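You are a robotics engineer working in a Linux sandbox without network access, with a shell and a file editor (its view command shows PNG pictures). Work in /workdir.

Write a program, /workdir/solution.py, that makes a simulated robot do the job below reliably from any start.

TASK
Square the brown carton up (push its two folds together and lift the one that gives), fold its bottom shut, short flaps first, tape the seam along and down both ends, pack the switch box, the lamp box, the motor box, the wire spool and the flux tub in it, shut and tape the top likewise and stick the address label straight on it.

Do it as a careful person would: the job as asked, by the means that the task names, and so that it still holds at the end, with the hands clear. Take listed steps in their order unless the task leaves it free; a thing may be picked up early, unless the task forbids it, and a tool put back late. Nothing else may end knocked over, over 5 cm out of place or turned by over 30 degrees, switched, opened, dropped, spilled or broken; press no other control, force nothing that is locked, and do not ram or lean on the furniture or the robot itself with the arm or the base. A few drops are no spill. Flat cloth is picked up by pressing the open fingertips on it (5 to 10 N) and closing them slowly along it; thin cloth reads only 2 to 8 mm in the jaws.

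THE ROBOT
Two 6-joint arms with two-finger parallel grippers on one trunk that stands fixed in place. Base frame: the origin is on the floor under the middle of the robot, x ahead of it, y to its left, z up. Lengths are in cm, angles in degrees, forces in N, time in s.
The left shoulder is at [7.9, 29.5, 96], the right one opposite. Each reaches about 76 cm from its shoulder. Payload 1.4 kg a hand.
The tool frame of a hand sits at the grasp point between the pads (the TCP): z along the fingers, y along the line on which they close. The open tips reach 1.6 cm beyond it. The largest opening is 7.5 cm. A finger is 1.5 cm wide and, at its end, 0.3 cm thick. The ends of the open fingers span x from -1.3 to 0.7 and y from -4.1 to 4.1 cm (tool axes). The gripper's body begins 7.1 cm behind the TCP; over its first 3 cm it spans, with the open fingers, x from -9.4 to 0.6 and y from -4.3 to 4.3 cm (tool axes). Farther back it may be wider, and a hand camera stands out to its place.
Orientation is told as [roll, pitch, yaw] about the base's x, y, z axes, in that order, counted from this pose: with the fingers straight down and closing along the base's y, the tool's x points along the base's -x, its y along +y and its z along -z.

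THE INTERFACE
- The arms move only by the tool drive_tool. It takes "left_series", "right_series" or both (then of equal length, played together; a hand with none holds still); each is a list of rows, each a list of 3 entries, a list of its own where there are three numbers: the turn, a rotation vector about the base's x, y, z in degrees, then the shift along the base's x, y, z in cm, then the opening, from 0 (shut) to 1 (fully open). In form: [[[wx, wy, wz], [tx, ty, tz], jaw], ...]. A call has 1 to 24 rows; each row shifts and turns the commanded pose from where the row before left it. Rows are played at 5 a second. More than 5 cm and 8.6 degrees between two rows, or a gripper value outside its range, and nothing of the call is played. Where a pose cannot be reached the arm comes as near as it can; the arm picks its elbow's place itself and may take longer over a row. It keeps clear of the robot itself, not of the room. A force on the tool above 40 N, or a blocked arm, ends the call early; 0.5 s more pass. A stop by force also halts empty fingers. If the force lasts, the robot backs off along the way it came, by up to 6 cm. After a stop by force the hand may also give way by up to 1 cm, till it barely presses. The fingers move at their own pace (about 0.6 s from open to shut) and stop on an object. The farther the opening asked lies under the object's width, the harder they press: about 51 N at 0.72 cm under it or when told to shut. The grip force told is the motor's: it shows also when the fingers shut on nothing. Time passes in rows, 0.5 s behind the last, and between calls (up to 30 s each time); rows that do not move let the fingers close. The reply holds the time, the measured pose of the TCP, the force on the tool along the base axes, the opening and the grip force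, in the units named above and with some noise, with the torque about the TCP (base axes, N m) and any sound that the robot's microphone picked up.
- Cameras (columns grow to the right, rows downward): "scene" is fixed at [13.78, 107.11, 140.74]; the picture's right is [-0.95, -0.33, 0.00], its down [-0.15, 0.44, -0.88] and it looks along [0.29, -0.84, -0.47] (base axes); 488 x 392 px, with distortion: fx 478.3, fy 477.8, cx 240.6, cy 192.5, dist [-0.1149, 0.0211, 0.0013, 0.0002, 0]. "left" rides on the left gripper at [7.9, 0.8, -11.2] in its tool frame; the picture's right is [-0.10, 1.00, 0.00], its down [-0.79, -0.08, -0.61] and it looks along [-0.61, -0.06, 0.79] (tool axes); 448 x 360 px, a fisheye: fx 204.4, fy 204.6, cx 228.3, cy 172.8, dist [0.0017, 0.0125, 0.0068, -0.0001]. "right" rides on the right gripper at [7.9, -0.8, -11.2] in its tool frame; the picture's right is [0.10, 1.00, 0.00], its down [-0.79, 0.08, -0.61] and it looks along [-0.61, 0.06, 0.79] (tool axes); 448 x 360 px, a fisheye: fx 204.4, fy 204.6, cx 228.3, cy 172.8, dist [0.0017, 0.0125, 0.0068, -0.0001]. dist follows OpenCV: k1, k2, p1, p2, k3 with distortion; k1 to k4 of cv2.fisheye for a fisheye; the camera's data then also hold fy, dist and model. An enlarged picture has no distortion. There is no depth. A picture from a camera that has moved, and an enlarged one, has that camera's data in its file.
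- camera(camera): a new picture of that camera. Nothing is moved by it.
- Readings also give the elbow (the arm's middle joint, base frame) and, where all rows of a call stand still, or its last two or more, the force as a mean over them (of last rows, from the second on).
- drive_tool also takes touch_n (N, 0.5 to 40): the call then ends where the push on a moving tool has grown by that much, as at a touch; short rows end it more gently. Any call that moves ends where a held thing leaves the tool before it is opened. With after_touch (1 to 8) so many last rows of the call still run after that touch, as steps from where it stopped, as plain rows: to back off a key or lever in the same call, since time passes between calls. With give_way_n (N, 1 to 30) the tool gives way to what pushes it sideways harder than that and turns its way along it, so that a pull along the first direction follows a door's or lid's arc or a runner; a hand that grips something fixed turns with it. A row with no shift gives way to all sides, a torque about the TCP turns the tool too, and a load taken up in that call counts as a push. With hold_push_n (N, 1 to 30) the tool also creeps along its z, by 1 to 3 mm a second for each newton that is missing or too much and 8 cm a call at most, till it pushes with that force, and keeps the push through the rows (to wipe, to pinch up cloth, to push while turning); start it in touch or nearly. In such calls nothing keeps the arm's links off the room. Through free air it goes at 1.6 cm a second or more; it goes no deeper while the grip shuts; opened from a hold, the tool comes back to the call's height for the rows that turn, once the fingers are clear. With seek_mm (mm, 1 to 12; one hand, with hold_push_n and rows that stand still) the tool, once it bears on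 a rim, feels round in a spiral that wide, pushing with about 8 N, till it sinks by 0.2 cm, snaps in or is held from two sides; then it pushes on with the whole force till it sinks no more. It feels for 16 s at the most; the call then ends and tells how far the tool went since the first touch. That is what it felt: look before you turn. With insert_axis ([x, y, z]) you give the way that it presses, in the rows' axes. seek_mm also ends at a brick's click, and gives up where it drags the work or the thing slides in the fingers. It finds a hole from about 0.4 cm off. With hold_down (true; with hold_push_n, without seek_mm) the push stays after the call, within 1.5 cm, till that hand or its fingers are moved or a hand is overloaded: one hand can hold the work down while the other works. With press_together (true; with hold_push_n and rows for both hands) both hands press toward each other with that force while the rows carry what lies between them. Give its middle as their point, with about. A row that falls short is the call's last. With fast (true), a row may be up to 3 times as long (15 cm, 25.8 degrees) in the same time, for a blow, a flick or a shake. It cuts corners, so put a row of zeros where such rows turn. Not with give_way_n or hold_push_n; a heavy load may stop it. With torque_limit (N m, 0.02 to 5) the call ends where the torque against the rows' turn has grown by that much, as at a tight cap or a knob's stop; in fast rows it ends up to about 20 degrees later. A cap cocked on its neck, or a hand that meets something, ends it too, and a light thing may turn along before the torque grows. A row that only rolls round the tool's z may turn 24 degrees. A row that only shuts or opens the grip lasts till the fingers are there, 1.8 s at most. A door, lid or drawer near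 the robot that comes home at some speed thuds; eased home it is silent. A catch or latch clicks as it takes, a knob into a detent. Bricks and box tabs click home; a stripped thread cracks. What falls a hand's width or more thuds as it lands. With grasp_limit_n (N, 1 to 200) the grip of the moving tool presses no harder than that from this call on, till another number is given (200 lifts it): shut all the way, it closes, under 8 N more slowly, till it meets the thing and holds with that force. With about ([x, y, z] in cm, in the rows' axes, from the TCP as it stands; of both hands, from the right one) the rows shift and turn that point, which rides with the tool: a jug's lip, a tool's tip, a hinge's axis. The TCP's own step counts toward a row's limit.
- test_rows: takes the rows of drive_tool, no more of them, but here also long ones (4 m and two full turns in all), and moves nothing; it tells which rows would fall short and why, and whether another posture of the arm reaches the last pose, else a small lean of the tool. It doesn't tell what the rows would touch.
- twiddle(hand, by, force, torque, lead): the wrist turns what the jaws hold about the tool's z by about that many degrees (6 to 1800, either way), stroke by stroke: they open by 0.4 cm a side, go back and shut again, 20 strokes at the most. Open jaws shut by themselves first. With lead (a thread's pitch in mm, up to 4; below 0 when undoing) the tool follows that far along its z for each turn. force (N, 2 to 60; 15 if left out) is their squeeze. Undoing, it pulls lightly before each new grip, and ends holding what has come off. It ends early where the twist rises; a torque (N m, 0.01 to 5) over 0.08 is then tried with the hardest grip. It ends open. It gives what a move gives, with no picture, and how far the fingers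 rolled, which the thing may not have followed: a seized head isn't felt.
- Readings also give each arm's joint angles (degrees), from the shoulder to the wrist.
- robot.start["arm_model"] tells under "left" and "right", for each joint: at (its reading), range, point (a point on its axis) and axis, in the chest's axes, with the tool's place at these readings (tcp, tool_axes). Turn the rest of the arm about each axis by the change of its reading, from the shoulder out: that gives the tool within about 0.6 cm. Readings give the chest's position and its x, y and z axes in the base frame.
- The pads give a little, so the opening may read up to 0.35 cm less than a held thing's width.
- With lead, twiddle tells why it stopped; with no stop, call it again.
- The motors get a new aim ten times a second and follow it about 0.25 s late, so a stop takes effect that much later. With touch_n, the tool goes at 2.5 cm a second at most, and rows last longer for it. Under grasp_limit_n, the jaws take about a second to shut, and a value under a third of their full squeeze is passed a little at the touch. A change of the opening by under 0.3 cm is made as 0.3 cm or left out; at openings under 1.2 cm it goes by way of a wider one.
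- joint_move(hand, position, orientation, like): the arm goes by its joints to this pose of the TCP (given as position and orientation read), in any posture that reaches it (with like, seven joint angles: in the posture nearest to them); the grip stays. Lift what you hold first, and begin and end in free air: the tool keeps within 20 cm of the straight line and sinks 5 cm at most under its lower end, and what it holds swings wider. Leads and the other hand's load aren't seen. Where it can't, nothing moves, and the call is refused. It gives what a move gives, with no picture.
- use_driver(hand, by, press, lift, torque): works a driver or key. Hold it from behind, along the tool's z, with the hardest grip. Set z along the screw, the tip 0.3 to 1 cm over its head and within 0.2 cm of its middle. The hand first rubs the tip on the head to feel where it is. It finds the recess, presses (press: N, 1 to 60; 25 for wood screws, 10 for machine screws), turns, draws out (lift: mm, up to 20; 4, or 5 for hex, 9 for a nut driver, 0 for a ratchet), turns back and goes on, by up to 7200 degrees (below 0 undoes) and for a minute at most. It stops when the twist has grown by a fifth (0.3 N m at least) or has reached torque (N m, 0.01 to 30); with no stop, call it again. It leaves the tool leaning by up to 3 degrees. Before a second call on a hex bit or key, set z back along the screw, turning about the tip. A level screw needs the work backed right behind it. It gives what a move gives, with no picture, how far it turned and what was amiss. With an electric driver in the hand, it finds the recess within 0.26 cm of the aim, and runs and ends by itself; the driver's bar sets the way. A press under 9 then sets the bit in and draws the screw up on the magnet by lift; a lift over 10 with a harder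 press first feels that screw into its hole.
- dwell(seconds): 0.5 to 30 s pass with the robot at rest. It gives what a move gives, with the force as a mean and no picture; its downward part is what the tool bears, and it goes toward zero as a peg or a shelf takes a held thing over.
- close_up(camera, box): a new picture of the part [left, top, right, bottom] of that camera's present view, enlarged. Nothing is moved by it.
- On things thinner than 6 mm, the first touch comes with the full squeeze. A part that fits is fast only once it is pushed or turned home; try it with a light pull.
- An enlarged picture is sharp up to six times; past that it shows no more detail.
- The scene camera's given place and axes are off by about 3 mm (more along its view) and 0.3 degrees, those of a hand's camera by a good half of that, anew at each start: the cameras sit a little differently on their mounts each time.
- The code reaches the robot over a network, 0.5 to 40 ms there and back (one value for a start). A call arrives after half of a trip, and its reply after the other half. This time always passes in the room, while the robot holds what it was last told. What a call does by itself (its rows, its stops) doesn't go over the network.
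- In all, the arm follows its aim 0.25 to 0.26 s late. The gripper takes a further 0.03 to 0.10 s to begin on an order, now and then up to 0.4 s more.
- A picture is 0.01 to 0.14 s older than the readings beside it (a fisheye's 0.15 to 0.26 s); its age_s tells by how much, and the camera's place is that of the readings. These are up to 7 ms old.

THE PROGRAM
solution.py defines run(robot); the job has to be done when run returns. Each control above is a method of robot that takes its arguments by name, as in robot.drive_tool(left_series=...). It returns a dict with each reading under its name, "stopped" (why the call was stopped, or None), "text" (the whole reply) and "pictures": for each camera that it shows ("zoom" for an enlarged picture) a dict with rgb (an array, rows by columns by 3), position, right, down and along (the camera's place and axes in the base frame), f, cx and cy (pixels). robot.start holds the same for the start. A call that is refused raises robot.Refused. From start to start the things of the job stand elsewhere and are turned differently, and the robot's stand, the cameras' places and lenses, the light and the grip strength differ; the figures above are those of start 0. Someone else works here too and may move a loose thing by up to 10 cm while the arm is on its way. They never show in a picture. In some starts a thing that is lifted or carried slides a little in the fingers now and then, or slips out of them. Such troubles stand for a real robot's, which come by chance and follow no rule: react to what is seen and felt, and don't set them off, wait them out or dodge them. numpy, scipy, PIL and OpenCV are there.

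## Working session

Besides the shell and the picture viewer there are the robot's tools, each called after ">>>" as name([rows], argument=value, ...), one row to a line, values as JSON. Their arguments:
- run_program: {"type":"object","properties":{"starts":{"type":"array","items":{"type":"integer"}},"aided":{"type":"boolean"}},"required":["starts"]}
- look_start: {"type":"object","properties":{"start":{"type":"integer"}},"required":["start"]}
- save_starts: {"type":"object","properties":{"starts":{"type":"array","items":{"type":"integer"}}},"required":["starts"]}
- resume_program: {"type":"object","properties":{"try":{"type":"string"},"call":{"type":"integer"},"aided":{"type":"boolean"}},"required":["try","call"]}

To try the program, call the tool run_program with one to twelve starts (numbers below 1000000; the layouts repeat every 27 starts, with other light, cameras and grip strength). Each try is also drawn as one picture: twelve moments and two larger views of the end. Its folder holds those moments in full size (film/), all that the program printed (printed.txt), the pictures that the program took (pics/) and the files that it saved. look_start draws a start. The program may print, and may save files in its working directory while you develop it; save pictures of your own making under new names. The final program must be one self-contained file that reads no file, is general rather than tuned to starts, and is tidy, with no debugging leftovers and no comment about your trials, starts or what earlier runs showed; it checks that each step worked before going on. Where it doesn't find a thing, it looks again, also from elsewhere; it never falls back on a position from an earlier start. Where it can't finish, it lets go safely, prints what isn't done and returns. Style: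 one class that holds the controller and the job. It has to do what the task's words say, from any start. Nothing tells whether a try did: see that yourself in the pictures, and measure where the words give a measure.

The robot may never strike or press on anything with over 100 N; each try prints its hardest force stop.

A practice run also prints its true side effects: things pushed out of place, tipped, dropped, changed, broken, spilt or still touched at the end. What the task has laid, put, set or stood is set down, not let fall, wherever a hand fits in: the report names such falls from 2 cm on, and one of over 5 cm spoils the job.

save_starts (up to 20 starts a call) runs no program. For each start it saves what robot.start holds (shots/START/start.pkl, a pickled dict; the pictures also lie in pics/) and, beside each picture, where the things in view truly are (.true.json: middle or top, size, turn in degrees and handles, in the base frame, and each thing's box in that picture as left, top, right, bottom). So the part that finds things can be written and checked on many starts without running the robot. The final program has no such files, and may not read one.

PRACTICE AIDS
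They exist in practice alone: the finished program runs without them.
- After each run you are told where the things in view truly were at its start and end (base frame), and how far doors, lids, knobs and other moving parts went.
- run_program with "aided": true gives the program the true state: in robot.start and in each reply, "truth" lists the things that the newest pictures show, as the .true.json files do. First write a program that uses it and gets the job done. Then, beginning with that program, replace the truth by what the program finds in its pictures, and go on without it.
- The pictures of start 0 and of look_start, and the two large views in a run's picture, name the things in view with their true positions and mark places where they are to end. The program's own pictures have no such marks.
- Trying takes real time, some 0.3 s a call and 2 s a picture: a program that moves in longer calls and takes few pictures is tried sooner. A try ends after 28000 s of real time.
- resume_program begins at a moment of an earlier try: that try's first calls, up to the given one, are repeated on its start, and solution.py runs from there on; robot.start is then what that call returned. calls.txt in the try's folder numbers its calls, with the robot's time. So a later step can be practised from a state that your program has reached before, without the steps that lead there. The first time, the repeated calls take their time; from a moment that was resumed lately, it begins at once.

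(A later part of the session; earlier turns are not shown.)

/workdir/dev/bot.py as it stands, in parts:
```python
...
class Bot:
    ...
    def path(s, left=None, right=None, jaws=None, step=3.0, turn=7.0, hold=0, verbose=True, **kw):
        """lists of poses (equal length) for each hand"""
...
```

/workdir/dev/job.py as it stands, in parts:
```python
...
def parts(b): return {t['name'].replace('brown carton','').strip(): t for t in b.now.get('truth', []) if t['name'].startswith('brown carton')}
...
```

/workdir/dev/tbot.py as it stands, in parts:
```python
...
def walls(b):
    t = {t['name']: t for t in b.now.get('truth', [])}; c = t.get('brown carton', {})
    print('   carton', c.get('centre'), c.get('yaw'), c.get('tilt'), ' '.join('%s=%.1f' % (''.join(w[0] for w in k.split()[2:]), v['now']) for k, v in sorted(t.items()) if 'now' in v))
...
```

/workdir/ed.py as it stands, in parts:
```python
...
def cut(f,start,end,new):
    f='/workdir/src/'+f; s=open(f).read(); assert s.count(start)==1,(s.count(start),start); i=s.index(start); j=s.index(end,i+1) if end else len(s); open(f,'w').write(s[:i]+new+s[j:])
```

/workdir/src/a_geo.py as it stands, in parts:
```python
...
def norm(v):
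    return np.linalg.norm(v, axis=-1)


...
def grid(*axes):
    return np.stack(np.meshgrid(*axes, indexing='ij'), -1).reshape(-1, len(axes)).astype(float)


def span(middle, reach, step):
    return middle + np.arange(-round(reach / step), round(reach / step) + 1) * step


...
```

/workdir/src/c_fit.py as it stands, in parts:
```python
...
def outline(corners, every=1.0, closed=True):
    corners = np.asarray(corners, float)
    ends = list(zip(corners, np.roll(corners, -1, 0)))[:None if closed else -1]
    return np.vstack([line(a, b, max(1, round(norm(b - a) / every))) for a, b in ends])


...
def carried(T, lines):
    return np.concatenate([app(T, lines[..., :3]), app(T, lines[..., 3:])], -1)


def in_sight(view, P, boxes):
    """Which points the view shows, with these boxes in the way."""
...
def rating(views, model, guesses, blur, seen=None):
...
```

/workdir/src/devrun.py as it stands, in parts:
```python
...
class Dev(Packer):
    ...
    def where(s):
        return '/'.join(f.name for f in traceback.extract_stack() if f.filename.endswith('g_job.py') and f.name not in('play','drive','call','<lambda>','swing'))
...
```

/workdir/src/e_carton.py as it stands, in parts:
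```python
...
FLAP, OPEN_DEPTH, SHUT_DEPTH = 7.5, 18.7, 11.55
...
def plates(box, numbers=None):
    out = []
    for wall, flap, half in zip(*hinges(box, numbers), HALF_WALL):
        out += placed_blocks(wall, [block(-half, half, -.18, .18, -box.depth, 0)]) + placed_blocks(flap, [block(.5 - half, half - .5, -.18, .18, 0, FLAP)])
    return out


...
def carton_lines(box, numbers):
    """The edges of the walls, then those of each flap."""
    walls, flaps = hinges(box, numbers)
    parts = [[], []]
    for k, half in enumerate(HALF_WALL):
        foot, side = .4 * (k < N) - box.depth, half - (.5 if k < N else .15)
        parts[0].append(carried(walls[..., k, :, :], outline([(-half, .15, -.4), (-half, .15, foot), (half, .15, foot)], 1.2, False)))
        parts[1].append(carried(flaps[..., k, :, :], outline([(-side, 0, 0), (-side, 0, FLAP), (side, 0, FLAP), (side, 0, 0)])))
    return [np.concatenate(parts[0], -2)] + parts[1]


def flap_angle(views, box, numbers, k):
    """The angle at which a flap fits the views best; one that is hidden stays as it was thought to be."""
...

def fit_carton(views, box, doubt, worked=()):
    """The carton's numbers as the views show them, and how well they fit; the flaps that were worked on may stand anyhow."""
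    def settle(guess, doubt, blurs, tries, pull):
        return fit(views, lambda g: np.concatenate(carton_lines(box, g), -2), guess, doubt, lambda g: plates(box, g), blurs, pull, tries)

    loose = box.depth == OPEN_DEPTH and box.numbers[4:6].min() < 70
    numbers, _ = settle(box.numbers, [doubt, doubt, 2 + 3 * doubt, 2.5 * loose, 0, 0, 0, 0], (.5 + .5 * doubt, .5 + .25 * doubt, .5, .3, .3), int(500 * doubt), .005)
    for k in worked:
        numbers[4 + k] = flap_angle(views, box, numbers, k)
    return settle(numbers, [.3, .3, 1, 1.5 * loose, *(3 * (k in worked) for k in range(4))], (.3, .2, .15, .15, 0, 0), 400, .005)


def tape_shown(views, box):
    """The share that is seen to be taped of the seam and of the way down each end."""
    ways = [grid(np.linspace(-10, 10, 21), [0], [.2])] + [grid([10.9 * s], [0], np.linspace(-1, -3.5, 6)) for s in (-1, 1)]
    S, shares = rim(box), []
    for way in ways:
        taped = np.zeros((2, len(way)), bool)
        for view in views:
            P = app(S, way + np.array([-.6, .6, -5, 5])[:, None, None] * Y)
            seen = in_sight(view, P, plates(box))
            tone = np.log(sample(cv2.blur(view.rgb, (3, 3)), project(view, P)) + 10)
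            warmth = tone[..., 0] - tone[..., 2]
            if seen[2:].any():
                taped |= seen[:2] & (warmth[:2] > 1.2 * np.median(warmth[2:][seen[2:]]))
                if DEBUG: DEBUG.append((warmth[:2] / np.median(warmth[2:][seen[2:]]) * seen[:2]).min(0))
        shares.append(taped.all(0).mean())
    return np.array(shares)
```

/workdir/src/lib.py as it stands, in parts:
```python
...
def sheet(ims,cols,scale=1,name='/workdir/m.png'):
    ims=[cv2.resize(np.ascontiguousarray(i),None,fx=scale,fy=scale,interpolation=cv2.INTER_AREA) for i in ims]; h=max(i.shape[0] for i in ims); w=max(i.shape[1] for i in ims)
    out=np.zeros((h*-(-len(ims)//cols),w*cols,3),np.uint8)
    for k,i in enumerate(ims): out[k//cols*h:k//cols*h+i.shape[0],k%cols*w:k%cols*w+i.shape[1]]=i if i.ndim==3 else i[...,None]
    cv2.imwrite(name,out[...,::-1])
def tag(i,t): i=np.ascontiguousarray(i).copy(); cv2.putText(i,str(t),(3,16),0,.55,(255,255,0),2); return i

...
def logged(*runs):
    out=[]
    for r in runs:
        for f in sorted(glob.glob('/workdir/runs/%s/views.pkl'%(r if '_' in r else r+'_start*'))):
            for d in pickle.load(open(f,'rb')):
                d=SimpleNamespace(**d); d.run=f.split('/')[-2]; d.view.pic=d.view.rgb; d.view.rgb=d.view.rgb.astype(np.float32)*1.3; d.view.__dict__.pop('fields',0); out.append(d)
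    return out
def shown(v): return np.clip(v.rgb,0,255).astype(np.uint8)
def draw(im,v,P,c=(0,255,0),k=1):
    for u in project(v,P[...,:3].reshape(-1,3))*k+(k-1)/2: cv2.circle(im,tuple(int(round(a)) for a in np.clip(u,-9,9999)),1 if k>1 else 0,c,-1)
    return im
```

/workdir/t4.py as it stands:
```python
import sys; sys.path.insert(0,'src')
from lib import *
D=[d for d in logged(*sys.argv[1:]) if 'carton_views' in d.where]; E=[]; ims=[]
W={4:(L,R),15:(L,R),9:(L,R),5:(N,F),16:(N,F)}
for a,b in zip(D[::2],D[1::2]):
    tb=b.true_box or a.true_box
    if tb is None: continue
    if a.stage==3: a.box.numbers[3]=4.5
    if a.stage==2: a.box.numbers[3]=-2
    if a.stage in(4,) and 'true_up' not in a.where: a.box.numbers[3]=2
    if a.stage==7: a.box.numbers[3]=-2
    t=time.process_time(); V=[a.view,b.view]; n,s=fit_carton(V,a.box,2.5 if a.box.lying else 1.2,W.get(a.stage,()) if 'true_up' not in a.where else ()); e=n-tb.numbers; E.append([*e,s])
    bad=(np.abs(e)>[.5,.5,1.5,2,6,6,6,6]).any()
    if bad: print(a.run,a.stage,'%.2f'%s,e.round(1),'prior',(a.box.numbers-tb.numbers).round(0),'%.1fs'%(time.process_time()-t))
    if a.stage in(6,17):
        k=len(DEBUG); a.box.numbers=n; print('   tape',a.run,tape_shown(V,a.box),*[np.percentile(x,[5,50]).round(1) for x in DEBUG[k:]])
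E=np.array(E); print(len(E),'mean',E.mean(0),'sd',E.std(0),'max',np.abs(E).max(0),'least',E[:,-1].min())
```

```bash
cd /workdir; cat src/d_things.py src/f_plan.py; cat ed.py fk.sh lg.sh; cat fake.py
```

```text
# ---------------------------------------------------------------- the things on the bench

WOOD = np.array([170, 148, 108])
# Red and blue against green and the lightness, as logarithms; the spread of tint and of lightness; how much richer it may look.
COLOURS = dict(wood=(.13, -.29, 5, .04, .3, 1), card=(.18, -.36, 5, .04, .3, 1), steel=(-.02, -.04, 5.25, .06, .25, 1),
               white=(-.02, -.05, 5.55, .08, .35, 2), dark=(-.05, 0, 4.4, .08, .35, 1), blue=(-.33, .29, 4.6, .15, .5, 1.4),
               orange=(.33, -.68, 4.8, .14, .55, 1.5), red=(.6, -.09, 4.85, .22, .45, 2), yellow=(.11, -.7, 5.1, .15, .45, 1.6),
               green=(-.3, -.24, 4.95, .15, .5, 1.8))


def likeness(rgb, colour):
    """How like a colour these pixels are, from 0 to 1."""
    red, blue, light, tint, shade, richer = COLOURS[colour]
    t = np.log(np.asarray(rgb, np.float32) + 10)
    r, b = t[..., 0] - t[..., 1], t[..., 2] - t[..., 1]
    rich = np.clip((r * red + b * blue) / (red ** 2 + blue ** 2), 1, richer)
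    off = ((r - rich * red) ** 2 + (b - rich * blue) ** 2) / tint ** 2 + (t.mean(-1) - light) ** 2 / shade ** 2
    return (1 / (1 + off / 2) ** 2).astype(np.float32)


def block(x0, x1, y0, y1, z0, z1):
    return pose([(x0 + x1) / 2, (y0 + y1) / 2, (z0 + z1) / 2]), np.abs([x1 - x0, y1 - y0, z1 - z0]) / 2


def placed_blocks(T, blocks):
    return [(T @ B, half) for B, half in blocks]


def patch(x0, x1, y0, y1, z):
    return grid(np.linspace(x0, x1, 7), np.linspace(y0, y1, 7), [z])


def thing(level, lines, patches, blocks, yaws, step, least):
    """How a thing looks (edges and coloured patches), the room it takes, and how to search for it; z counts from its foot."""
    return SimpleNamespace(level=level, lines=np.vstack(lines), patches=patches, blocks=blocks, yaws=yaws, step=step, least=least)


def small_box(size, colour):
    x, y, z = size[0] / 2, size[1] / 2, size[2]
    lines = [oblong(-x, x, -y, y, z, .5), oblong(-.9 * x, .9 * x, -.6 * y, .6 * y, z)]
    patches = [(colour, oblong(-x + .2, x - .2, -y + .35, y - .35, z, .5)[:, :3]), ('white', oblong(-.8 * x, .8 * x, -.45 * y, .45 * y, z)[:, :3])]
    return thing(z, lines, patches, [block(-x, x, -y, y, 0, z)], np.arange(-90, 90, 6), .15, .55)


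def small_drum(size, colour, rings):
    r, z = size[0] / 2, size[2]
    return thing(z, [circle(0, 0, z, k) for k in rings], [(colour, circle(0, 0, z, .7 * r)[:, :3])], [block(-r, r, -r, r, 0, z)], [0], .15, .55)


SIZES = {'switch box': (7, 3.6, 2.4), 'lamp box': (6, 3.8, 2.6), 'motor box': (5.6, 4, 3.4), 'wire spool': (4.6, 4.6, 2.8), 'flux tub': (3.8, 3.8, 3.8)}
BOARD_FACE = turn(1, -54)
THINGS = {
    'switch box': small_box(SIZES['switch box'], 'red'),
    'lamp box': small_box(SIZES['lamp box'], 'yellow'),
    'motor box': small_box(SIZES['motor box'], 'green'),
    'wire spool': small_drum(SIZES['wire spool'], 'white', (2.3, .55)),
    'flux tub': small_drum(SIZES['flux tub'], 'orange', (1.9,)),
    'flat carton': thing(.9, [oblong(-2.7, 17.8, y * 5.6, y * 13.1, 1, 1.5) for y in (-1, 1)] + [oblong(-17.7, -3.35, y * 5.2, y * 12.8, .8, 1.5) for y in (-1, 1)]
                         + [line([x, y * 5.6, 1.1], [x, y * 12.7, 1.1], 12) for x in (-3.35, -2.7) for y in (-1, 1)]
                         + [line([x, -5.5, .6], [x, 5.5, .6], 8) for x in (-18, 18)],
                         [('card', patch(-16, 16, -11, 11, .7))], [block(-18, 18, -13.1, 13.1, 0, 1.2)], np.arange(-180, 180, 3), .3, .4),
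    'tray': thing(1, [oblong(-8.5, 8.5, -13, 13, 1.2)], [('steel', oblong(-7.5, 7.5, -12, 12, .6)[:, :3])], [block(-8.5, 8.5, -13, 13, 0, 1.2)],
                  np.arange(-180, 0, 4), .3, .4),
    'tape gun': thing(5.2, [circle(3.6, 1, 5.45, 5.4, 30), circle(3.6, 1, 5.45, 3.75), oblong(-15.35, -2.35, -2.8, -.6, 4.4, .7), circle(13.8, -4.9, 5.4, 1.3, 8)],
                      [('blue', np.vstack([patch(2, 5, -.5, 2.5, 5.4), patch(-14, -3, -2, -1.4, 4.4)])), ('orange', circle(3.6, 1, 5.4, 4.6)[:, :3])],
                      [block(-15.4, -2, -3.1, -.3, 0, 4.6), block(-2, 9, -4.5, 6.4, 0, 5.8), block(9, 15.4, -6.3, 1, 0, 5.8)], np.arange(-180, 180, 4), .3, .45),
    'label': thing(7.5, [oblong(-4.5, 4.5, -2.8, 2.8, 7.5, .5), oblong(-1.3, 9.3, -5.9, 5.9, 7.5, 2)],
                   [('white', oblong(-4.2, 4.2, -2.5, 2.5, 7.5)[:, :3]), ('dark', outline([(0, 4.5, 7.5), (7, 4.5, 7.5), (7, -4.5, 7.5), (0, -4.5, 7.5)], 1, False)[:, :3])],
                   [block(-2.1, 9.7, -6, 6, 0, 7.5)], np.arange(-180, 180, 4), .25, .45),
    'board': thing(.2, [line([0, -21, .2], [0, 21, .2], 40)], [('steel', patch(.6, 2.5, -20, 20, .2)), ('wood', patch(-1.5, -.6, -20, 20, .2))],
                   [(BOARD_FACE @ pose([15, 0, -2]), np.array([15, 21.5, 2.2]))], np.arange(-45, 46, 3), .3, .3)}


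def search(plan, kind):
    """The place and turn at which a thing fits a plan view best."""
    layers = [edges(plan, 1)[..., 0], edges(plan, 1)[..., 1]] + [likeness(plan.rgb, colour) * plan.free for colour, _ in kind.patches]
    layers, best = [np.ascontiguousarray(layer, np.float32) for layer in layers], (-9, None)
    reach = int(norm(kind.lines[:, :2]).max() / plan.step) + 3
    for yaw in kind.yaws:
        R = spin(2, yaw)[:2, :2]
        d = unit(kind.lines[:, 3:5] - kind.lines[:, :2]) @ R.T
        marks = [(kind.lines, d[:, 1] ** 2 - d[:, 0] ** 2), (kind.lines, 2 * d[:, 0] * d[:, 1])] + [(P, .7) for _, P in kind.patches]
        score = 0
        for layer, (P, weight) in zip(layers, marks):
            kernel = np.zeros((2 * reach + 1,) * 2, np.float32)
            np.add.at(kernel, tuple(np.round(P[:, :2] @ R.T / plan.step + reach).astype(int).T), weight / len(P))
            score = score + cv2.filter2D(layer, -1, kernel, borderType=cv2.BORDER_CONSTANT)
        at = np.unravel_index(score.argmax(), score.shape)
        if score[at] > best[0]:
            best = score[at], [*(plan.corner[:2] + np.array(at) * plan.step), yaw]
    return best[1]


def locate(views, name, area, floor=TABLE):
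    """A thing's pose, searched for in this area, or None."""
    kind = THINGS[name]
    guess = search(plan_view(views, area, floor + kind.level, kind.step), kind)
    near = sorted(views, key=lambda v: norm(v.T[:3, 3] - [*guess[:2], floor]))
    near = [v for v in near if in_sight(v, app(flat(*guess, floor), kind.lines[:, :3]), []).mean() > .5][:8]
    if not near:
        return None
    best, score = fit(near, lambda g: carried(flat(*g.T), kind.lines), [*guess, floor], [.4, .4, 2.5, .15], blurs=(.3, .15, 0, 0))
    T, shown = flat(*best), []
    for colour, P in kind.patches:
        P = app(T, P)
        shown.append(np.concatenate([likeness(sample(v.rgb, project(v, P)), colour)[in_sight(v, P, [])] for v in near] + [[0]]).mean())
    if DEBUG: DEBUG.append((name, score, shown, best - [*guess, floor]))
    return T if score > kind.least and min(shown) > .15 else None


def bench_edges(views):
    """The x of the bench's front edge and the y of its right end."""
    plan = plan_view(views, (10, 60, -100, 50), TABLE, .4)
    wood = (likeness(plan.rgb, 'wood') + likeness(plan.rgb, 'card') > .1) * plan.free
    front = np.argmax(np.cumsum(.35 - wood.sum(1) / (plan.free.sum(1) + 1)))
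    end = np.argmax(np.cumsum(.35 - wood[front:].sum(0) / (plan.free[front:].sum(0) + 1)))
    return plan.corner[:2] + plan.step * np.array([front, end])


# ---------------------------------------------------------------- finding ways

JOINT_LEVERS = np.array([.7, .7, .5, .35, .3, .15])


def reading_for(hand, T, error):
    """The pose that the arm reads when its tool truly is at T, or as near as the joints allow."""
    Q = q = joints(hand, shifted(T, -stand_error(hand, error)))[0]
    for _ in range(2):
        q = Q - joint_error(hand, q, error)
    return tool_at(hand, np.clip(q, LIMITS[:, 0] + .5, LIMITS[:, 1] - .5))


def between(a, b, step):
    return np.linspace(a, b, int(norm((b - a) * JOINT_LEVERS) / step) + 2)[1:]


def route(start, goal, gap, room):
    """Joint angles that lead from start to goal with this much room, less only near the ends; or None."""
    ends = np.array([start, goal])
    tight = np.minimum(gap(ends), room) - .25

    def free(Q):
        return gap(Q) >= np.minimum((tight + .15 * norm((Q[:, None] - ends) * JOINT_LEVERS)).min(1), room)

    def clear(a, b):
        Q = between(a, b, 1)
        return free(Q[::-4]).all() and free(Q).all()

    if clear(start, goal):
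        return [start, goal]
    rng = np.random.default_rng(0)
    for count in (300, 800):
        along = start + (goal - start) * np.clip(rng.uniform(-.6, 1.6, (count, 1)), 0, 1)
        nodes = np.clip(along + rng.normal(size=(count, 6)) * rng.uniform(2, 30, (count, 1)), LIMITS[:, 0] + 7, LIMITS[:, 1] - 7)
        nodes = np.vstack([ends, nodes[free(nodes)]])
        cost, tried = norm((nodes[:, None] - nodes) * JOINT_LEVERS) ** 1.6 + 5, {}
        for _ in range(count // 2):
            before = dijkstra(cost, indices=1, return_predecessors=True)[1]
            way = [0]
            while way[-1] > 1 or len(way) == 1:
                way.append(before[way[-1]])
            if way[-1] < 0:
                break
            for leg in zip(way, way[1:]):
                if leg not in tried:
                    tried[leg] = clear(*nodes[list(leg)])
                if not tried[leg]:
                    cost[leg] = cost[leg[::-1]] = 0
            if all(tried[leg] for leg in zip(way, way[1:])):
                short = [0]
                while short[-1] < len(way) - 1:
                    short.append(next(k for k in range(len(way) - 1, 0, -1) if k == short[-1] + 1 or clear(nodes[way[short[-1]]], nodes[way[k]])))
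                return [nodes[way[k]] for k in short]
    return None


def cramping(T, blocks, boxes, room):
    """By how much these blocks, set down at each of the poses T, come nearer to the boxes than room."""
    P = app(T, np.vstack([app(B, oblong(-h[0], h[0], -h[1], h[1], 0, 2)[:, :3]) for B, h in blocks]) * [1, 1, 0] + .6 * Z)
    lack = np.maximum(room - np.array([box_gap(P, B, half) for B, half in boxes]), 0)
    return (lack.max(-1) + .1 * np.maximum(lack - room, 0).sum(-1)).sum(0)


def place_of(T):
    return np.array([T[0, 3], T[1, 3], yaw_of(T)])


def slide_way(start, goal, blocks, boxes):
    """Places (x, y, yaw) by which these blocks slide from start to goal past the boxes."""
    start = np.r_[start[:2], goal[2] + wrap(start[2] - goal[2])]
    off = np.vstack([[0, 0, 0], np.random.default_rng(0).uniform(-1, 1, (300, 3)) * [9, 9, 5 + abs(goal[2] - start[2]) / 2]])
    via, s = (start + goal) / 2 + off, np.linspace(0, 1, 9)[1:, None]
    ways = np.concatenate([start + (via - start)[:, None] * s, via[:, None] + (goal - via)[:, None] * s], 1)
    lack = cramping(flat(*np.moveaxis(ways, -1, 0)), blocks, boxes, 2) ** 2
    return np.vstack([start, ways[np.argmin(lack.mean(1) + .02 * norm(off * [1, 1, .3]))]])


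def orientations(yaws, pitches, rolls):
    angles = grid(yaws, pitches, rolls)
    return angles, rpy(angles[:, 2], -angles[:, 1], angles[:, 0])
def sub(f,*pairs):
    f='/workdir/src/'+f; s=open(f).read()
    for a,b in zip(pairs[::2],pairs[1::2]):
        assert s.count(a)==1,(s.count(a),a); s=s.replace(a,b)
    open(f,'w').write(s)
def cut(f,start,end,new):
    f='/workdir/src/'+f; s=open(f).read(); assert s.count(start)==1,(s.count(start),start); i=s.index(start); j=s.index(end,i+1) if end else len(s); open(f,'w').write(s[:i]+new+s[j:])
#!/bin/bash
export OMP_NUM_THREADS=1 OPENBLAS_NUM_THREADS=1
echo 0 2 5 6 7 8 9 13 14 21 23 25 | tr ' ' '\n' | xargs -P2 -I{} sh -c 'python fake.py {} >/dev/null 2>/tmp/fake_err{}.txt'
for n in 0 2 5 6 7 8 9 13 14 21 23 25; do echo -n "$n "; grep -h "$1\|FAILED" /tmp/fake_start$n/log.txt | cut -c1-150; tail -1 /tmp/fake_err$n.txt; done
#!/bin/bash
# lg.sh run [from-stage]
for d in runs/$1_start*; do echo "--- $d"; awk -v s="${2:-0}" '/== [0-9]+ /{on=($4>=s)} on||s==0' $d/log.txt | grep -v "^ \|^Runtime\|^$" | sed 's/(the readings are.*//' | cut -c1-${3:-175}; done
"""kinematic stand-in for the robot, to catch slips of the pen"""
import sys; sys.path.insert(0,'/workdir/src')
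from devrun import *
import lib
n=int(sys.argv[1]); os.makedirs('/tmp/fake_start%d'%n,exist_ok=True); os.chdir('/tmp/fake_start%d'%n)
V,truth=balanced(n); found={**pickle.load(open('/workdir/found0.pkl','rb')),**pickle.load(open('/workdir/found1.pkl','rb'))}[n]
lib.loaded=lambda h,T,*l: T
class Fake:
    def __init__(s): s.T={h:tool_at(h,REST) for h in HANDS}; s.w={h:0 for h in HANDS}; s.t=0; s.start=s.reply()
    def reply(s):
        r=dict(time_s=s.t,stopped=None,text='snap')
        for h in HANDS: r[h+'_position']=s.T[h][:3,3]; r[h+'_orientation']=Rotation.from_matrix(s.T[h][:3,:3]@DOWN).as_euler('xyz',degrees=True); r[h+'_width']=s.w[h]
        return r
    def dwell(s,seconds): s.t+=seconds; return s.reply()
    def drive_tool(s,**k):
        for h in HANDS:
            for w,t,j in k.get(h+'_series',[]):
                assert norm(w)<8.6 and norm(t)<5 and 0<=j<=1
                s.T[h]=pose(s.T[h][:3,3]+t,rmat(w)@s.T[h][:3,:3]); s.w[h]=max(j*7.5,getattr(s,'obj',{}).get(h,0))
        s.t+=.5+.2*max(len(k.get(h+'_series',[])) for h in HANDS); return s.reply()
class FDev(Dev):
    def see(s,h): s.pics=getattr(s,'pics',0)+1
    def find(s,name,hand): s.look(hand,app(s.places[name],Z*THINGS[name].level),22+.6*norm(THINGS[name].lines[:,:2]).max()); return s.places[name]
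    def still_there(s,name,hand): s.robot.obj={hand:2.6 if name=='tape gun' else s.plan_pick(name)[2]}; return True
    def grip(s,h,j,**k):
        Dev.grip(s,h,j,**k); 
        if j>0: s.robot.obj={}
    def survey(s):
        s.error=pickle.load(open('/workdir/runs/076_start%d/err.pkl'%n,'rb')); s.mount={v.hand:v.mount for v in V}; s.edge,end=bench_edges(V); s.fixed=[block(-50,150,end-20,end,0,200)]
        s.places={k:found[k] if k=='board' else true_pose(truth,k) for k in THINGS}; s.fixed.append(block(s.edge,120,s.places['tray'][1,3]+19,120,74,83)); s.gun_home=s.places['tape gun']; s.share_out_bench()
    def push_folds(s):
        tip=s.tip; s.tip=lambda h,t=TIP: tip(h,t)+[0,SIDE[h]*.9,0]; r=Dev.push_folds(s); del s.tip; return r
    def drive(s,ways,*a,**k):
        Dev.drive(s,ways,*a,**k)
        for h in ways:
            B=s.balls(h); B=B[(B[:,2]<-1)|(np.arange(len(B))>=len(B)-len(s.load[h]))]; Q=joints(h,np.reshape(ways[h],(-1,4,4)))[0]
            g=clearance(h,Q,B,BODY+s.fixed+s.things('flat carton','tape gun','label',*(SLOTS if 'pack' in s.where() else []),'tray'),None).min(); o=ball_gap(*s.arm(h),*s.arm(OTHER[h]))
            if g<.8 or o<1: s.log('  close',h,s.where(),'%.1f other %.1f'%(g,o))
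d=FDev(Fake()); d.go(); print('pics',d.pics); print(open('log.txt').read() if len(sys.argv)>2 else '')
```

```bash
cd /workdir; grep -n "^def \|^[A-Z_]* *=\|^[A-Z_, ]* = " src/a_geo.py src/b_cam.py | cut -c1-190; export OMP_NUM_THREADS=1 OPENBLAS_NUM_THREADS=1; python - <<'E'
from ed import *
cut('src/e_carton.py',"        foot, side = .4","    return [np.concatenate(parts[0]","""        foot, corner, side = (.65 if k < N else .2) - box.depth, half - .2, half - .57
        parts[0].append(carried(walls[..., k, :, :], outline([(-corner, .15, -.4), (-corner, .15, foot), (corner, .15, foot)], 1.2, False)))
        parts[1].append(carried(flaps[..., k, :, :], outline([(-side, 0, -.05), (-side, 0, 7.6), (side, 0, 7.6), (side, 0, -.05)])))
""")
E
sed -n 38,52p src/e_carton.py; python t4.py 088
```

```text
src/a_geo.py:11:X, Y, Z = np.eye(3)
src/a_geo.py:12:HANDS = ('left', 'right')
src/a_geo.py:13:SIDE = {'left': 1, 'right': -1}
src/a_geo.py:14:OTHER = {'left': 'right', 'right': 'left'}
src/a_geo.py:15:TABLE = 74.0
src/a_geo.py:20:def norm(v):
src/a_geo.py:24:def unit(v):
src/a_geo.py:29:def spin(k, degrees):
src/a_geo.py:32:    R = np.zeros(a.shape + (3, 3))
src/a_geo.py:41:DOWN = np.diag([-1.0, 1.0, -1.0])
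src/a_geo.py:44:def rpy(roll, pitch, yaw):
src/a_geo.py:48:def rmat(vector):
src/a_geo.py:52:def rvec(R):
src/a_geo.py:56:def pose(p=(0, 0, 0), R=np.eye(3)):
src/a_geo.py:58:    T = np.zeros(np.broadcast_shapes(p.shape[:-1], R.shape[:-2]) + (4, 4))
src/a_geo.py:63:def turn(k, degrees):
src/a_geo.py:67:def flat(x, y, yaw, z=TABLE):
src/a_geo.py:71:def inv(T):
src/a_geo.py:72:    R = np.swapaxes(T[..., :3, :3], -1, -2)
src/a_geo.py:76:def app(T, p):
src/a_geo.py:84:def shifted(T, d):
src/a_geo.py:88:def blend(A, B, s):
src/a_geo.py:92:def yaw_of(T):
src/a_geo.py:96:def wrap(degrees, period=360):
src/a_geo.py:100:def zy(z, y):
src/a_geo.py:106:def zx(z, x):
src/a_geo.py:110:def grid(*axes):
src/a_geo.py:114:def span(middle, reach, step):
src/a_geo.py:120:LIMITS = np.array([[-148, 173], [-88, 118], [2, 175], [-88, 88], [2, 178], [-118, 118]], float)
src/a_geo.py:121:UPPER, FORE, LINK, BEND = 26.4, 25.22, 7.41, 13.75
src/a_geo.py:122:WRIST = np.array([-4.4, 0, -16.62])
src/a_geo.py:123:TIP = np.array([-.15, 0, 1.85])
src/a_geo.py:124:STIFFNESS = np.array([80, 80, 80, 10, 10, 10.])
src/a_geo.py:127:def foot(hand):
src/a_geo.py:131:def links(hand, Q):
src/a_geo.py:140:    R = last @ spin(0, -side * (Q[..., 4] - 90)) @ spin(2, -side * Q[..., 5])
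src/a_geo.py:144:def tool_at(hand, Q):
src/a_geo.py:148:def joints(hand, T):
src/a_geo.py:151:    W = app(T, WRIST) - foot(hand)
src/a_geo.py:153:    M = spin(2, -heading) @ T[..., :3, :3]
src/a_geo.py:160:    Q = np.stack([-side * heading, np.degrees(lift), np.degrees(elbow) + BEND, np.degrees(pitch - lift - elbow) - BEND,
src/a_geo.py:166:def moments(hand, Q, force, at):
src/a_geo.py:175:def own_weight(hand, Q):
src/a_geo.py:181:def tip_pose(p, R, tip=TIP):
src/a_geo.py:185:def loaded(hand, T, *loads):
src/a_geo.py:193:FINGER = np.array([(.2, 1.55, .3), (-.5, 1.55, .3), (.2, .6, .35), (-1.4, .6, .35), (.2, -.6, .45), (-1.2, -.6, .45), (-2.5, -.6, .45),
src/a_geo.py:196:ARM_RADII = np.array([3.6, 3.3, 3.6] + [3.3] * 5 + [4.8] + [3.6] * 4 + [4.5])
src/a_geo.py:197:BODY = [(pose([1, 0, 83]), np.array([13.5, 48, 3])), (pose([-7, 0, 120]), np.array([3, 3, 40]))]
src/a_geo.py:198:BENCH = (pose([70, 0, TABLE - 4]), np.array([52, 100, 4]))
src/a_geo.py:201:def hand_balls(hand, width):
src/a_geo.py:211:def arm_balls(hand, Q, balls):
src/a_geo.py:219:def box_gap(P, T, half):
src/a_geo.py:224:def ball_gap(P, r, O, ro):
src/a_geo.py:229:def clearance(hand, Q, balls, boxes, other=None):
src/b_cam.py:5:def make_view(picture, hand, T, q):
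src/b_cam.py:14:def project(view, P):
src/b_cam.py:25:def sample(image, uv, how=cv2.INTER_LINEAR):
src/b_cam.py:33:def free_pixels(view, centres, radii):
src/b_cam.py:50:def plan_points(x0, x1, y0, y1, z, step):
src/b_cam.py:58:ERROR_SIZES = np.array([.4, .2, .3, 3, 1.5, 2] + [.09, .11, .09] + [.11, .11, .18, .12, .12, .12] + [.001, .012, .012, .05, .04, .001])
src/b_cam.py:59:SAG = np.array([0, .049, .072, .28, .57, 0])
src/b_cam.py:60:PLAY = np.array([0, .064, .051, .08, .07, 0])
src/b_cam.py:63:def joint_error(hand, Q, error):
src/b_cam.py:68:def stand_error(hand, error):
src/b_cam.py:70:    T = pose([43, 28 * SIDE[hand], 83.5], DOWN)
src/b_cam.py:75:def true_tool(hand, Q, error):
src/b_cam.py:79:def place_views(views, errors):
src/b_cam.py:87:def grain(view, P, blur):
src/b_cam.py:94:def landmarks(view):
src/b_cam.py:96:    P = plan_points(18, 95, -70, 70, TABLE + 1, .16)
src/b_cam.py:109:def matches(views, within):
src/b_cam.py:123:def bearings(views, pairs):
src/b_cam.py:124:    T = np.array([v.T for v in views])
src/b_cam.py:125:    A, B = T[pairs[:, 0].astype(int)], T[pairs[:, 1].astype(int)]
src/b_cam.py:129:def misses(views, pairs):
src/b_cam.py:136:def tempered(e, scale):
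src/b_cam.py:140:def calibrate(views):

def flap_axes(box, k, angle):
    return hinges(box)[0][k] @ turn(0, angle)


def carton_lines(box, numbers):
    """The edges of the walls, then those of each flap."""
    walls, flaps = hinges(box, numbers)
    parts = [[], []]
    for k, half in enumerate(HALF_WALL):
        foot, side = .4 * (k < N) - box.depth, half - (.5 if k < N else .15)
        parts[0].append(carried(walls[..., k, :, :], outline([(-half, .15, -.4), (-half, .15, foot), (half, .15, foot)], 1.2, False)))
        parts[1].append(carried(flaps[..., k, :, :], outline([(-side, 0, 0), (-side, 0, FLAP), (side, 0, FLAP), (side, 0, 0)])))
    return [np.concatenate(parts[0], -2)] + parts[1]

088_start0 3 0.78 [ 0.5  0.2  0.3  2.5  0.   0.  -0.4  1.2] prior [ 1. -1. -0. -1.  0.  0. -0.  1.] 0.6s
   tape 088_start0 [1.   1.   0.17] [1.5 1.8] [1.8 2.1] [2.4 2.4] [0. 0.]
088_start0 9 0.77 [-0.1  0.2  0.4  0.   2.  -6.8 -0.   0. ] prior [ 0. -0. -1.  0. -1. -2.  0.  0.] 0.9s
088_start13 3 0.73 [ 0.3 -0.  -0.1  2.3  0.  -0.1 -0.4 -1.1] prior [ 0. -0.  0.  1.  0. -0. -0. -1.] 1.1s
   tape 088_start13 [1. 1. 0.] [2.2 2.3] [1.3 1.9] [2.7 2.8] [0.2 1.1]
088_start2 3 0.71 [-0.2  0.1 -0.1  2.   0.  -0.1 -0.3 -1.1] prior [ 1. -0.  0.  1.  0. -0. -0. -1.] 0.9s
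   tape 088_start2 [1. 1. 0.] [2.1 2.2] [1.1 1.7] [2.3 2.3] [0. 0.]
   tape 088_start2 [1. 1. 0.] [2.  2.1] [1.1 1.6] [2.3 2.3] [0. 0.] [0. 0.]
088_start20 3 0.71 [ 0.7  0.1  1.5  2.7 -0.  -0.  -0.6  1.7] prior [ 0. -1. -0.  1.  0.  0. -1.  2.] 0.8s
   tape 088_start20 [1. 1. 0.] [1.4 1.8] [1.4 2. ] [2.5 2.5] [0.2 1. ]
088_start25 3 0.75 [ 0.4  0.1  0.5  2.2  0.  -0.1 -0.3 -1. ] prior [ 1. -0.  1.  1.  0. -0. -0. -1.] 0.8s
   tape 088_start25 [1. 1. 0.] [2.2 2.3] [1.1 1.9] [2.6 2.7] [1. 1.]
088_start3 3 0.74 [ 0.6  0.2  2.1  2.6  0.  -0.1 -0.7  1. ] prior [ 1. -1. -0. -0.  0. -0. -1.  1.] 0.9s
088_start3 5 0.84 [ 0.5 -0.3 -0.7  1.8 -0.1 -0.  -1.  -1.4] prior [-1.  0. -7.  2. -0.  0. -1. -1.] 1.1s
   tape 088_start3 [0.43 0.33 0.  ] [0.9 0.9] [0.9 1. ] [1. 1.] [0. 0.]
54 mean [ 0.07  0.04 -0.1   0.24 -0.27 -0.3  -0.18  0.21  0.72] sd [0.24 0.15 0.65 0.96 1.51 1.69 0.86 1.12 0.08] max [0.68 0.39 2.09 2.66 5.44 6.76 2.28 2.8  0.88] least 0.43702225721719534Traceback (most recent call last):
  File "<stdin>", line 2, in <module>
  File "/workdir/ed.py", line 7, in cut
    f='/workdir/src/'+f; s=open(f).read(); assert s.count(start)==1,(s.count(start),start); i=s.index(start); j=s.index(end,i+1) if end else len(s); open(f,'w').write(s[:i]+new+s[j:])
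                           ~~~~^^^
FileNotFoundError: [Errno 2] No such file or directory: '/workdir/src/src/e_carton.py'
```

```bash
cd /workdir; export OMP_NUM_THREADS=1 OPENBLAS_NUM_THREADS=1; python - <<'E'
from ed import *
cut('e_carton.py',"        foot, side = .4","    return [np.concatenate(parts[0]","""        foot, corner, side = (.65 if k < N else .2) - box.depth, half - .2, half - .57
        parts[0].append(carried(walls[..., k, :, :], outline([(-corner, .15, -.4), (-corner, .15, foot), (corner, .15, foot)], 1.2, False)))
        parts[1].append(carried(flaps[..., k, :, :], outline([(-side, 0, -.05), (-side, 0, 7.6), (side, 0, 7.6), (side, 0, -.05)])))
""")
E
python t4.py 088 | grep -v tape
```

```text
088_start20 6 0.42 [ 0.6 -0.4  1.2 -0.3 -0.  -2.  -0.3 -0.1] prior [-0.  1. -2. -0.  0. -2. -0. -0.] 0.7s
088_start25 8 0.66 [-0.2  0.2 -1.7  0.  -0.   0.  -0.9  0.5] prior [-0.  0. -0.  0.  0.  0. -1.  0.] 0.6s
088_start3 9 0.85 [ 0.1  0.2 -0.1  0.1  0.7 -6.4 -0.   0. ] prior [ 0. -0. -1.  0. -1. -1.  0.  0.] 1.0s
54 mean [ 0.03  0.01 -0.13  0.09 -0.24 -0.35 -0.24  0.22  0.77] sd [0.18 0.14 0.5  0.76 1.2  1.69 0.86 1.1  0.13] max [0.58 0.4  1.66 1.9  4.1  6.37 2.15 2.8  1.07] least 0.41662334220772673
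```

```bash
cd /workdir; export OMP_NUM_THREADS=1 OPENBLAS_NUM_THREADS=1; python - <<'E'
from ed import *
cut('e_carton.py','def fit_carton','def tape_shown','''def moved(box, numbers):
    return SimpleNamespace(numbers=np.array(numbers, float), depth=box.depth, lying=box.lying)


def fit_carton(views, box, doubt, worked=()):
    """The carton as the views show it, and how well it fits; the flaps that were worked on may stand anyhow."""
    def settle(guess, doubt, blurs, tries):
        return fit(views, lambda g: np.concatenate(carton_lines(box, g), -2), guess, doubt, lambda g: plates(box, g), blurs, .005, tries)

    loose = box.depth == OPEN_DEPTH and box.numbers[4:6].min() < 70
    numbers, _ = settle(box.numbers, [doubt, doubt, 2 + 3 * doubt, 2.5 * loose, 0, 0, 0, 0], (.5 + .5 * doubt, .5 + .25 * doubt, .5, .3, .3), int(500 * doubt))
    for k in worked:
        numbers[4 + k] = flap_angle(views, box, numbers, k)
    numbers, score = settle(numbers, [.3, .3, 1, 1.5 * loose, *(3 * (k in worked) for k in range(4))], (.3, .2, .15, .15, 0, 0), 400)
    return moved(box, numbers), score


def search_carton(views, box, worked=()):
    """Fits of the carton from the likeliest places far round the one where it was thought to be."""
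    guesses = box.numbers + grid(span(0, 12, 1.5), span(0, 12, 1.5), span(0, 32, 8), *[[0]] * 5)
    P = np.concatenate(carton_lines(box, box.numbers))[:, :3]
    seen = [in_sight(SimpleNamespace(**{**vars(view), 'free': np.ones_like(view.free)}), P, plates(box)) for view in views]
    score = rating(views, lambda g: np.concatenate(carton_lines(box, g), -2), guesses, .8, seen)
    for _ in range(4):
        guess = guesses[score.argmax()]
        score[norm((guesses - guess)[:, :3] / [1, 1, 5]) < 3] = -9
        yield fit_carton(views, moved(box, guess), 1, worked)


''')
E
cat > t5.py <<'E'
import sys; sys.path.insert(0,'src')
from lib import *
D=[d for d in logged(*sys.argv[1:]) if 'carton_views' in d.where]; rng=np.random.default_rng(1); by={}
W={4:(L,R),15:(L,R),9:(L,R),5:(N,F),16:(N,F)}
for a,b in zip(D[::2],D[1::2]):
    tb=b.true_box or a.true_box
    if tb is None: continue
    V=[a.view,b.view]; w=W.get(a.stage,()) if 'true_up' not in a.where else ()
    g,s=fit_carton(V,tb,1.2,w)
    th=rng.uniform(0,6.28); off=moved(tb,tb.numbers+[8*np.cos(th),8*np.sin(th),rng.uniform(-25,25),0,0,0,0,0]); _,s2=fit_carton(V,off,1.2,w)
    t=time.process_time(); C=sorted(search_carton(V,off,w),key=lambda c:-c[1]); e=(C[0][0].numbers-tb.numbers)[:3]; wrong=[c[1] for c in C if norm((c[0].numbers-tb.numbers)[:2])>1.5]
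    by.setdefault(a.stage,[]).append('%.2f/%.2f/%.2f%s'%(s,s2,max(wrong+[0]),'' if norm(e[:2])<.8 else '*'))
print(time.process_time()-t)
for k in sorted(by): print(k,*by[k])
E
python t5.py 088
```

```text
bash: 10453 Killed                     python t5.py 088
```

```bash
cd /workdir; export OMP_NUM_THREADS=1 OPENBLAS_NUM_THREADS=1; free -m | head -2; sed -i "s/^print(time.process_time()-t)/    [v.__dict__.pop('fields') for v in V]\nprint(time.process_time()-t)/" t5.py; sed -i "s/n,s=fit_carton(\(.*\)); e=n-tb/n,s=fit_carton(\1); n=n.numbers; e=n-tb/" t4.py; time python t5.py 088
```

```text
               total        used        free      shared  buff/cache   available
Mem:            3984         246        3837          13          48        3737
2.9898991240000043
2 0.66/0.86/0.87* 0.63/0.14/0.74* 0.74/0.63/0.75* 0.78/0.25/0.93* 0.75/0.23/0.79* 0.81/0.12/0.90*
3 0.81/0.18/0.00 0.79/0.79/0.00 0.79/0.68/0.00 0.76/0.75/0.00 0.82/0.81/0.00 0.77/0.69/0.00
4 0.77/0.15/0.42 0.85/0.86/0.00 0.90/0.26/0.43 0.94/0.36/0.00 0.85/0.31/0.00 0.89/0.90/0.00 0.85/0.85/0.00 0.92/0.92/0.00
5 0.84/0.84/0.00 0.87/0.42/0.00 0.85/0.85/0.00 0.91/0.91/0.49 0.89/0.40/0.00 0.88/0.49/0.00
6 0.57/0.41/0.00 0.56/0.43/0.46 0.60/0.38/0.39 0.40/0.44/0.00 0.48/0.46/0.00 0.76/0.38/0.39
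7 0.60/0.22/0.00 0.62/0.27/0.26 0.62/0.61/0.20 0.73/0.26/0.00 0.65/0.19/0.00 0.61/0.62/0.34
8 0.85/0.16/0.18 0.81/0.20/0.21 0.71/0.27/0.00 0.86/0.86/0.00 0.65/0.68/0.00 0.74/0.74/0.00
9 0.76/0.23/0.49 0.85/0.14/0.30 0.81/0.21/0.51 1.08/1.07/0.00 0.93/0.35/0.40 0.83/0.16/0.38
15 0.96/0.20/0.40
16 0.94/0.94/0.58
17 0.66/0.23/0.00
18 0.67/0.12/0.45
real	3m51.181s
user	3m50.780s
sys	0m0.922s
```

```bash
cd /workdir; export OMP_NUM_THREADS=1 OPENBLAS_NUM_THREADS=1; cat > t6.py <<'E'
import sys; sys.path.insert(0,'src')
from lib import *
D=[d for d in logged('088_start0','088_start20') if 'carton_views' in d.where]; ims=[]
for a,b in zip(D[::2],D[1::2]):
    if a.stage not in(2,6): continue
    tb=b.true_box or a.true_box; V=[a.view,b.view]
    g,s=fit_carton(V,tb,1.2); C=sorted(search_carton(V,tb),key=lambda c:-c[1]); print(a.stage,s,[((c[0].numbers-tb.numbers)[:4].round(1),round(c[1],2)) for c in C])
    for v in V:
        im=shown(v)
        for bx,c in((C[0][0],(255,0,0)),(g,(0,255,0))):
            P=np.concatenate(carton_lines(bx,bx.numbers))[:,:3]; draw(im,v,P[in_sight(v,P,plates(bx))],c)
        ims.append(im)
sheet(ims,4,1)
E
python t6.py
```

```text
2 0.6590779041992482 [(array([-7.7,  0.2,  0.2, -0.9]), np.float64(0.87)), (array([-7.6,  0.2,  0.3, -0.6]), np.float64(0.86)), (array([-0.1,  0. , -0.2, -1.7]), np.float64(0.66)), (array([-0.1,  0. , -0.2, -1.7]), np.float64(0.66))]
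6 0.5692163899966614 [(array([ 0.1, -0. , -0.2, -0. ]), np.float64(0.58)), (array([ 0.1, -0. , -0.2,  0. ]), np.float64(0.57)), (array([ 0.1, -0. , -0.2,  0. ]), np.float64(0.57)), (array([ 0.1, -0.1, -0.2,  0. ]), np.float64(0.57))]
2 0.7822360960041697 [(array([-7.6,  0.1,  0. , -2.1]), np.float64(0.93)), (array([-7.7,  0.1,  0. , -2.1]), np.float64(0.93)), (array([-0.1, -0.3,  0.3, -0.1]), np.float64(0.78)), (array([ -1.3,   5.2, -20.5,   1.6]), np.float64(0.2))]
6 0.3954744681862547 [(array([ 0.6, -0.4,  1.4, -0. ]), np.float64(0.44)), (array([ 0.6, -0.4,  1.4,  0. ]), np.float64(0.44)), (array([-3.3, -6.6, -1.1, -0. ]), np.float64(0.41)), (array([ 0.2, -0.3,  0.2,  0. ]), np.float64(0.39))]
```

View /workdir/m.png

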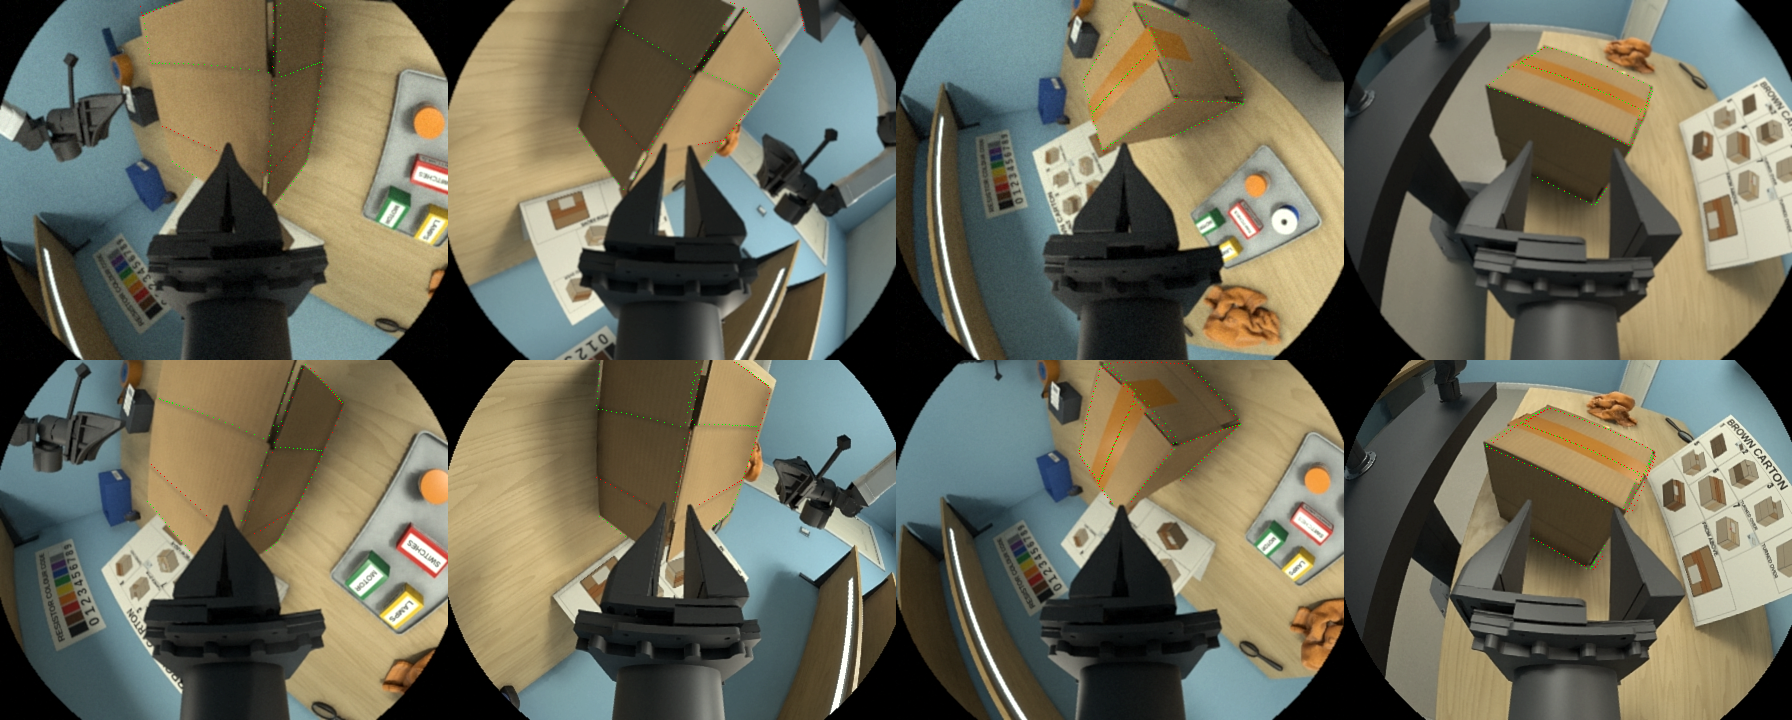

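```bash
cd /workdir; export OMP_NUM_THREADS=1 OPENBLAS_NUM_THREADS=1; cat > t6.py <<'E'
import sys; sys.path.insert(0,'src')
from lib import *
D=logged('088_start2'); ims=[]
for d in D:
    if d.stage==18 or (d.stage in(13,14) and d.where.endswith('pack/see')) or (d.stage in (13,14) and d.where=='pack'): ims.append(tag(shown(d.view),d.where[-22:])); print(d.stage,d.where,d.truth.get('address label'))
sheet(ims,5,.85)
E
python t6.py | cut -c1-330
```

```text
13 pack {'name': 'address label', 'centre': [49.0, -30.8, 81.5], 'size': [5.6, 9.0, 0.0], 'yaw': -85.0, 'tilt': 0, 'foot_top_z': [81.4, 81.6]}
13 pack {'name': 'address label', 'centre': [49.0, -30.8, 81.5], 'size': [5.6, 9.0, 0.0], 'yaw': -85.0, 'tilt': 0, 'foot_top_z': [81.4, 81.6]}
14 pack {'name': 'address label', 'centre': [49.0, -30.8, 81.5], 'size': [5.6, 9.0, 0.0], 'yaw': -85.0, 'tilt': 0, 'foot_top_z': [81.4, 81.6]}
14 pack {'name': 'address label', 'centre': [49.0, -30.8, 81.5], 'size': [5.6, 9.0, 0.0], 'yaw': -85.0, 'tilt': 0, 'foot_top_z': [81.4, 81.6]}
18 stick_label/take_label/find/look {'name': 'address label', 'centre': [49.0, -30.8, 81.5], 'size': [5.6, 9.0, 0.0], 'yaw': -85.0, 'tilt': 0, 'foot_top_z': [81.4, 81.6]}
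18 stick_label/take_label {'name': 'address label', 'centre': [49.0, -30.8, 81.5], 'size': [5.6, 9.0, 0.0], 'yaw': -85.0, 'tilt': 0, 'foot_top_z': [81.4, 81.6]}
18 stick_label/look {'name': 'address label', 'centre': [41.6, -3.8, 92.1], 'size': [5.6, 9.0, 0.0], 'yaw': -121.0, 'tilt': 37, 'foot_top_z': [89.4, 94.8]}
18 stick_label/measure_carton/carton_views/look {'name': 'address label', 'centre': [41.6, -3.6, 85.5], 'size': [5.6, 9.0, 0.0], 'yaw': -120.0, 'tilt': 0, 'foot_top_z': [85.5, 85.5]}
18 stick_label/measure_carton/carton_views/look {'name': 'address label', 'centre': [41.6, -3.6, 85.5], 'size': [5.6, 9.0, 0.0], 'yaw': -120.0, 'tilt': 0, 'foot_top_z': [85.5, 85.5]}
```

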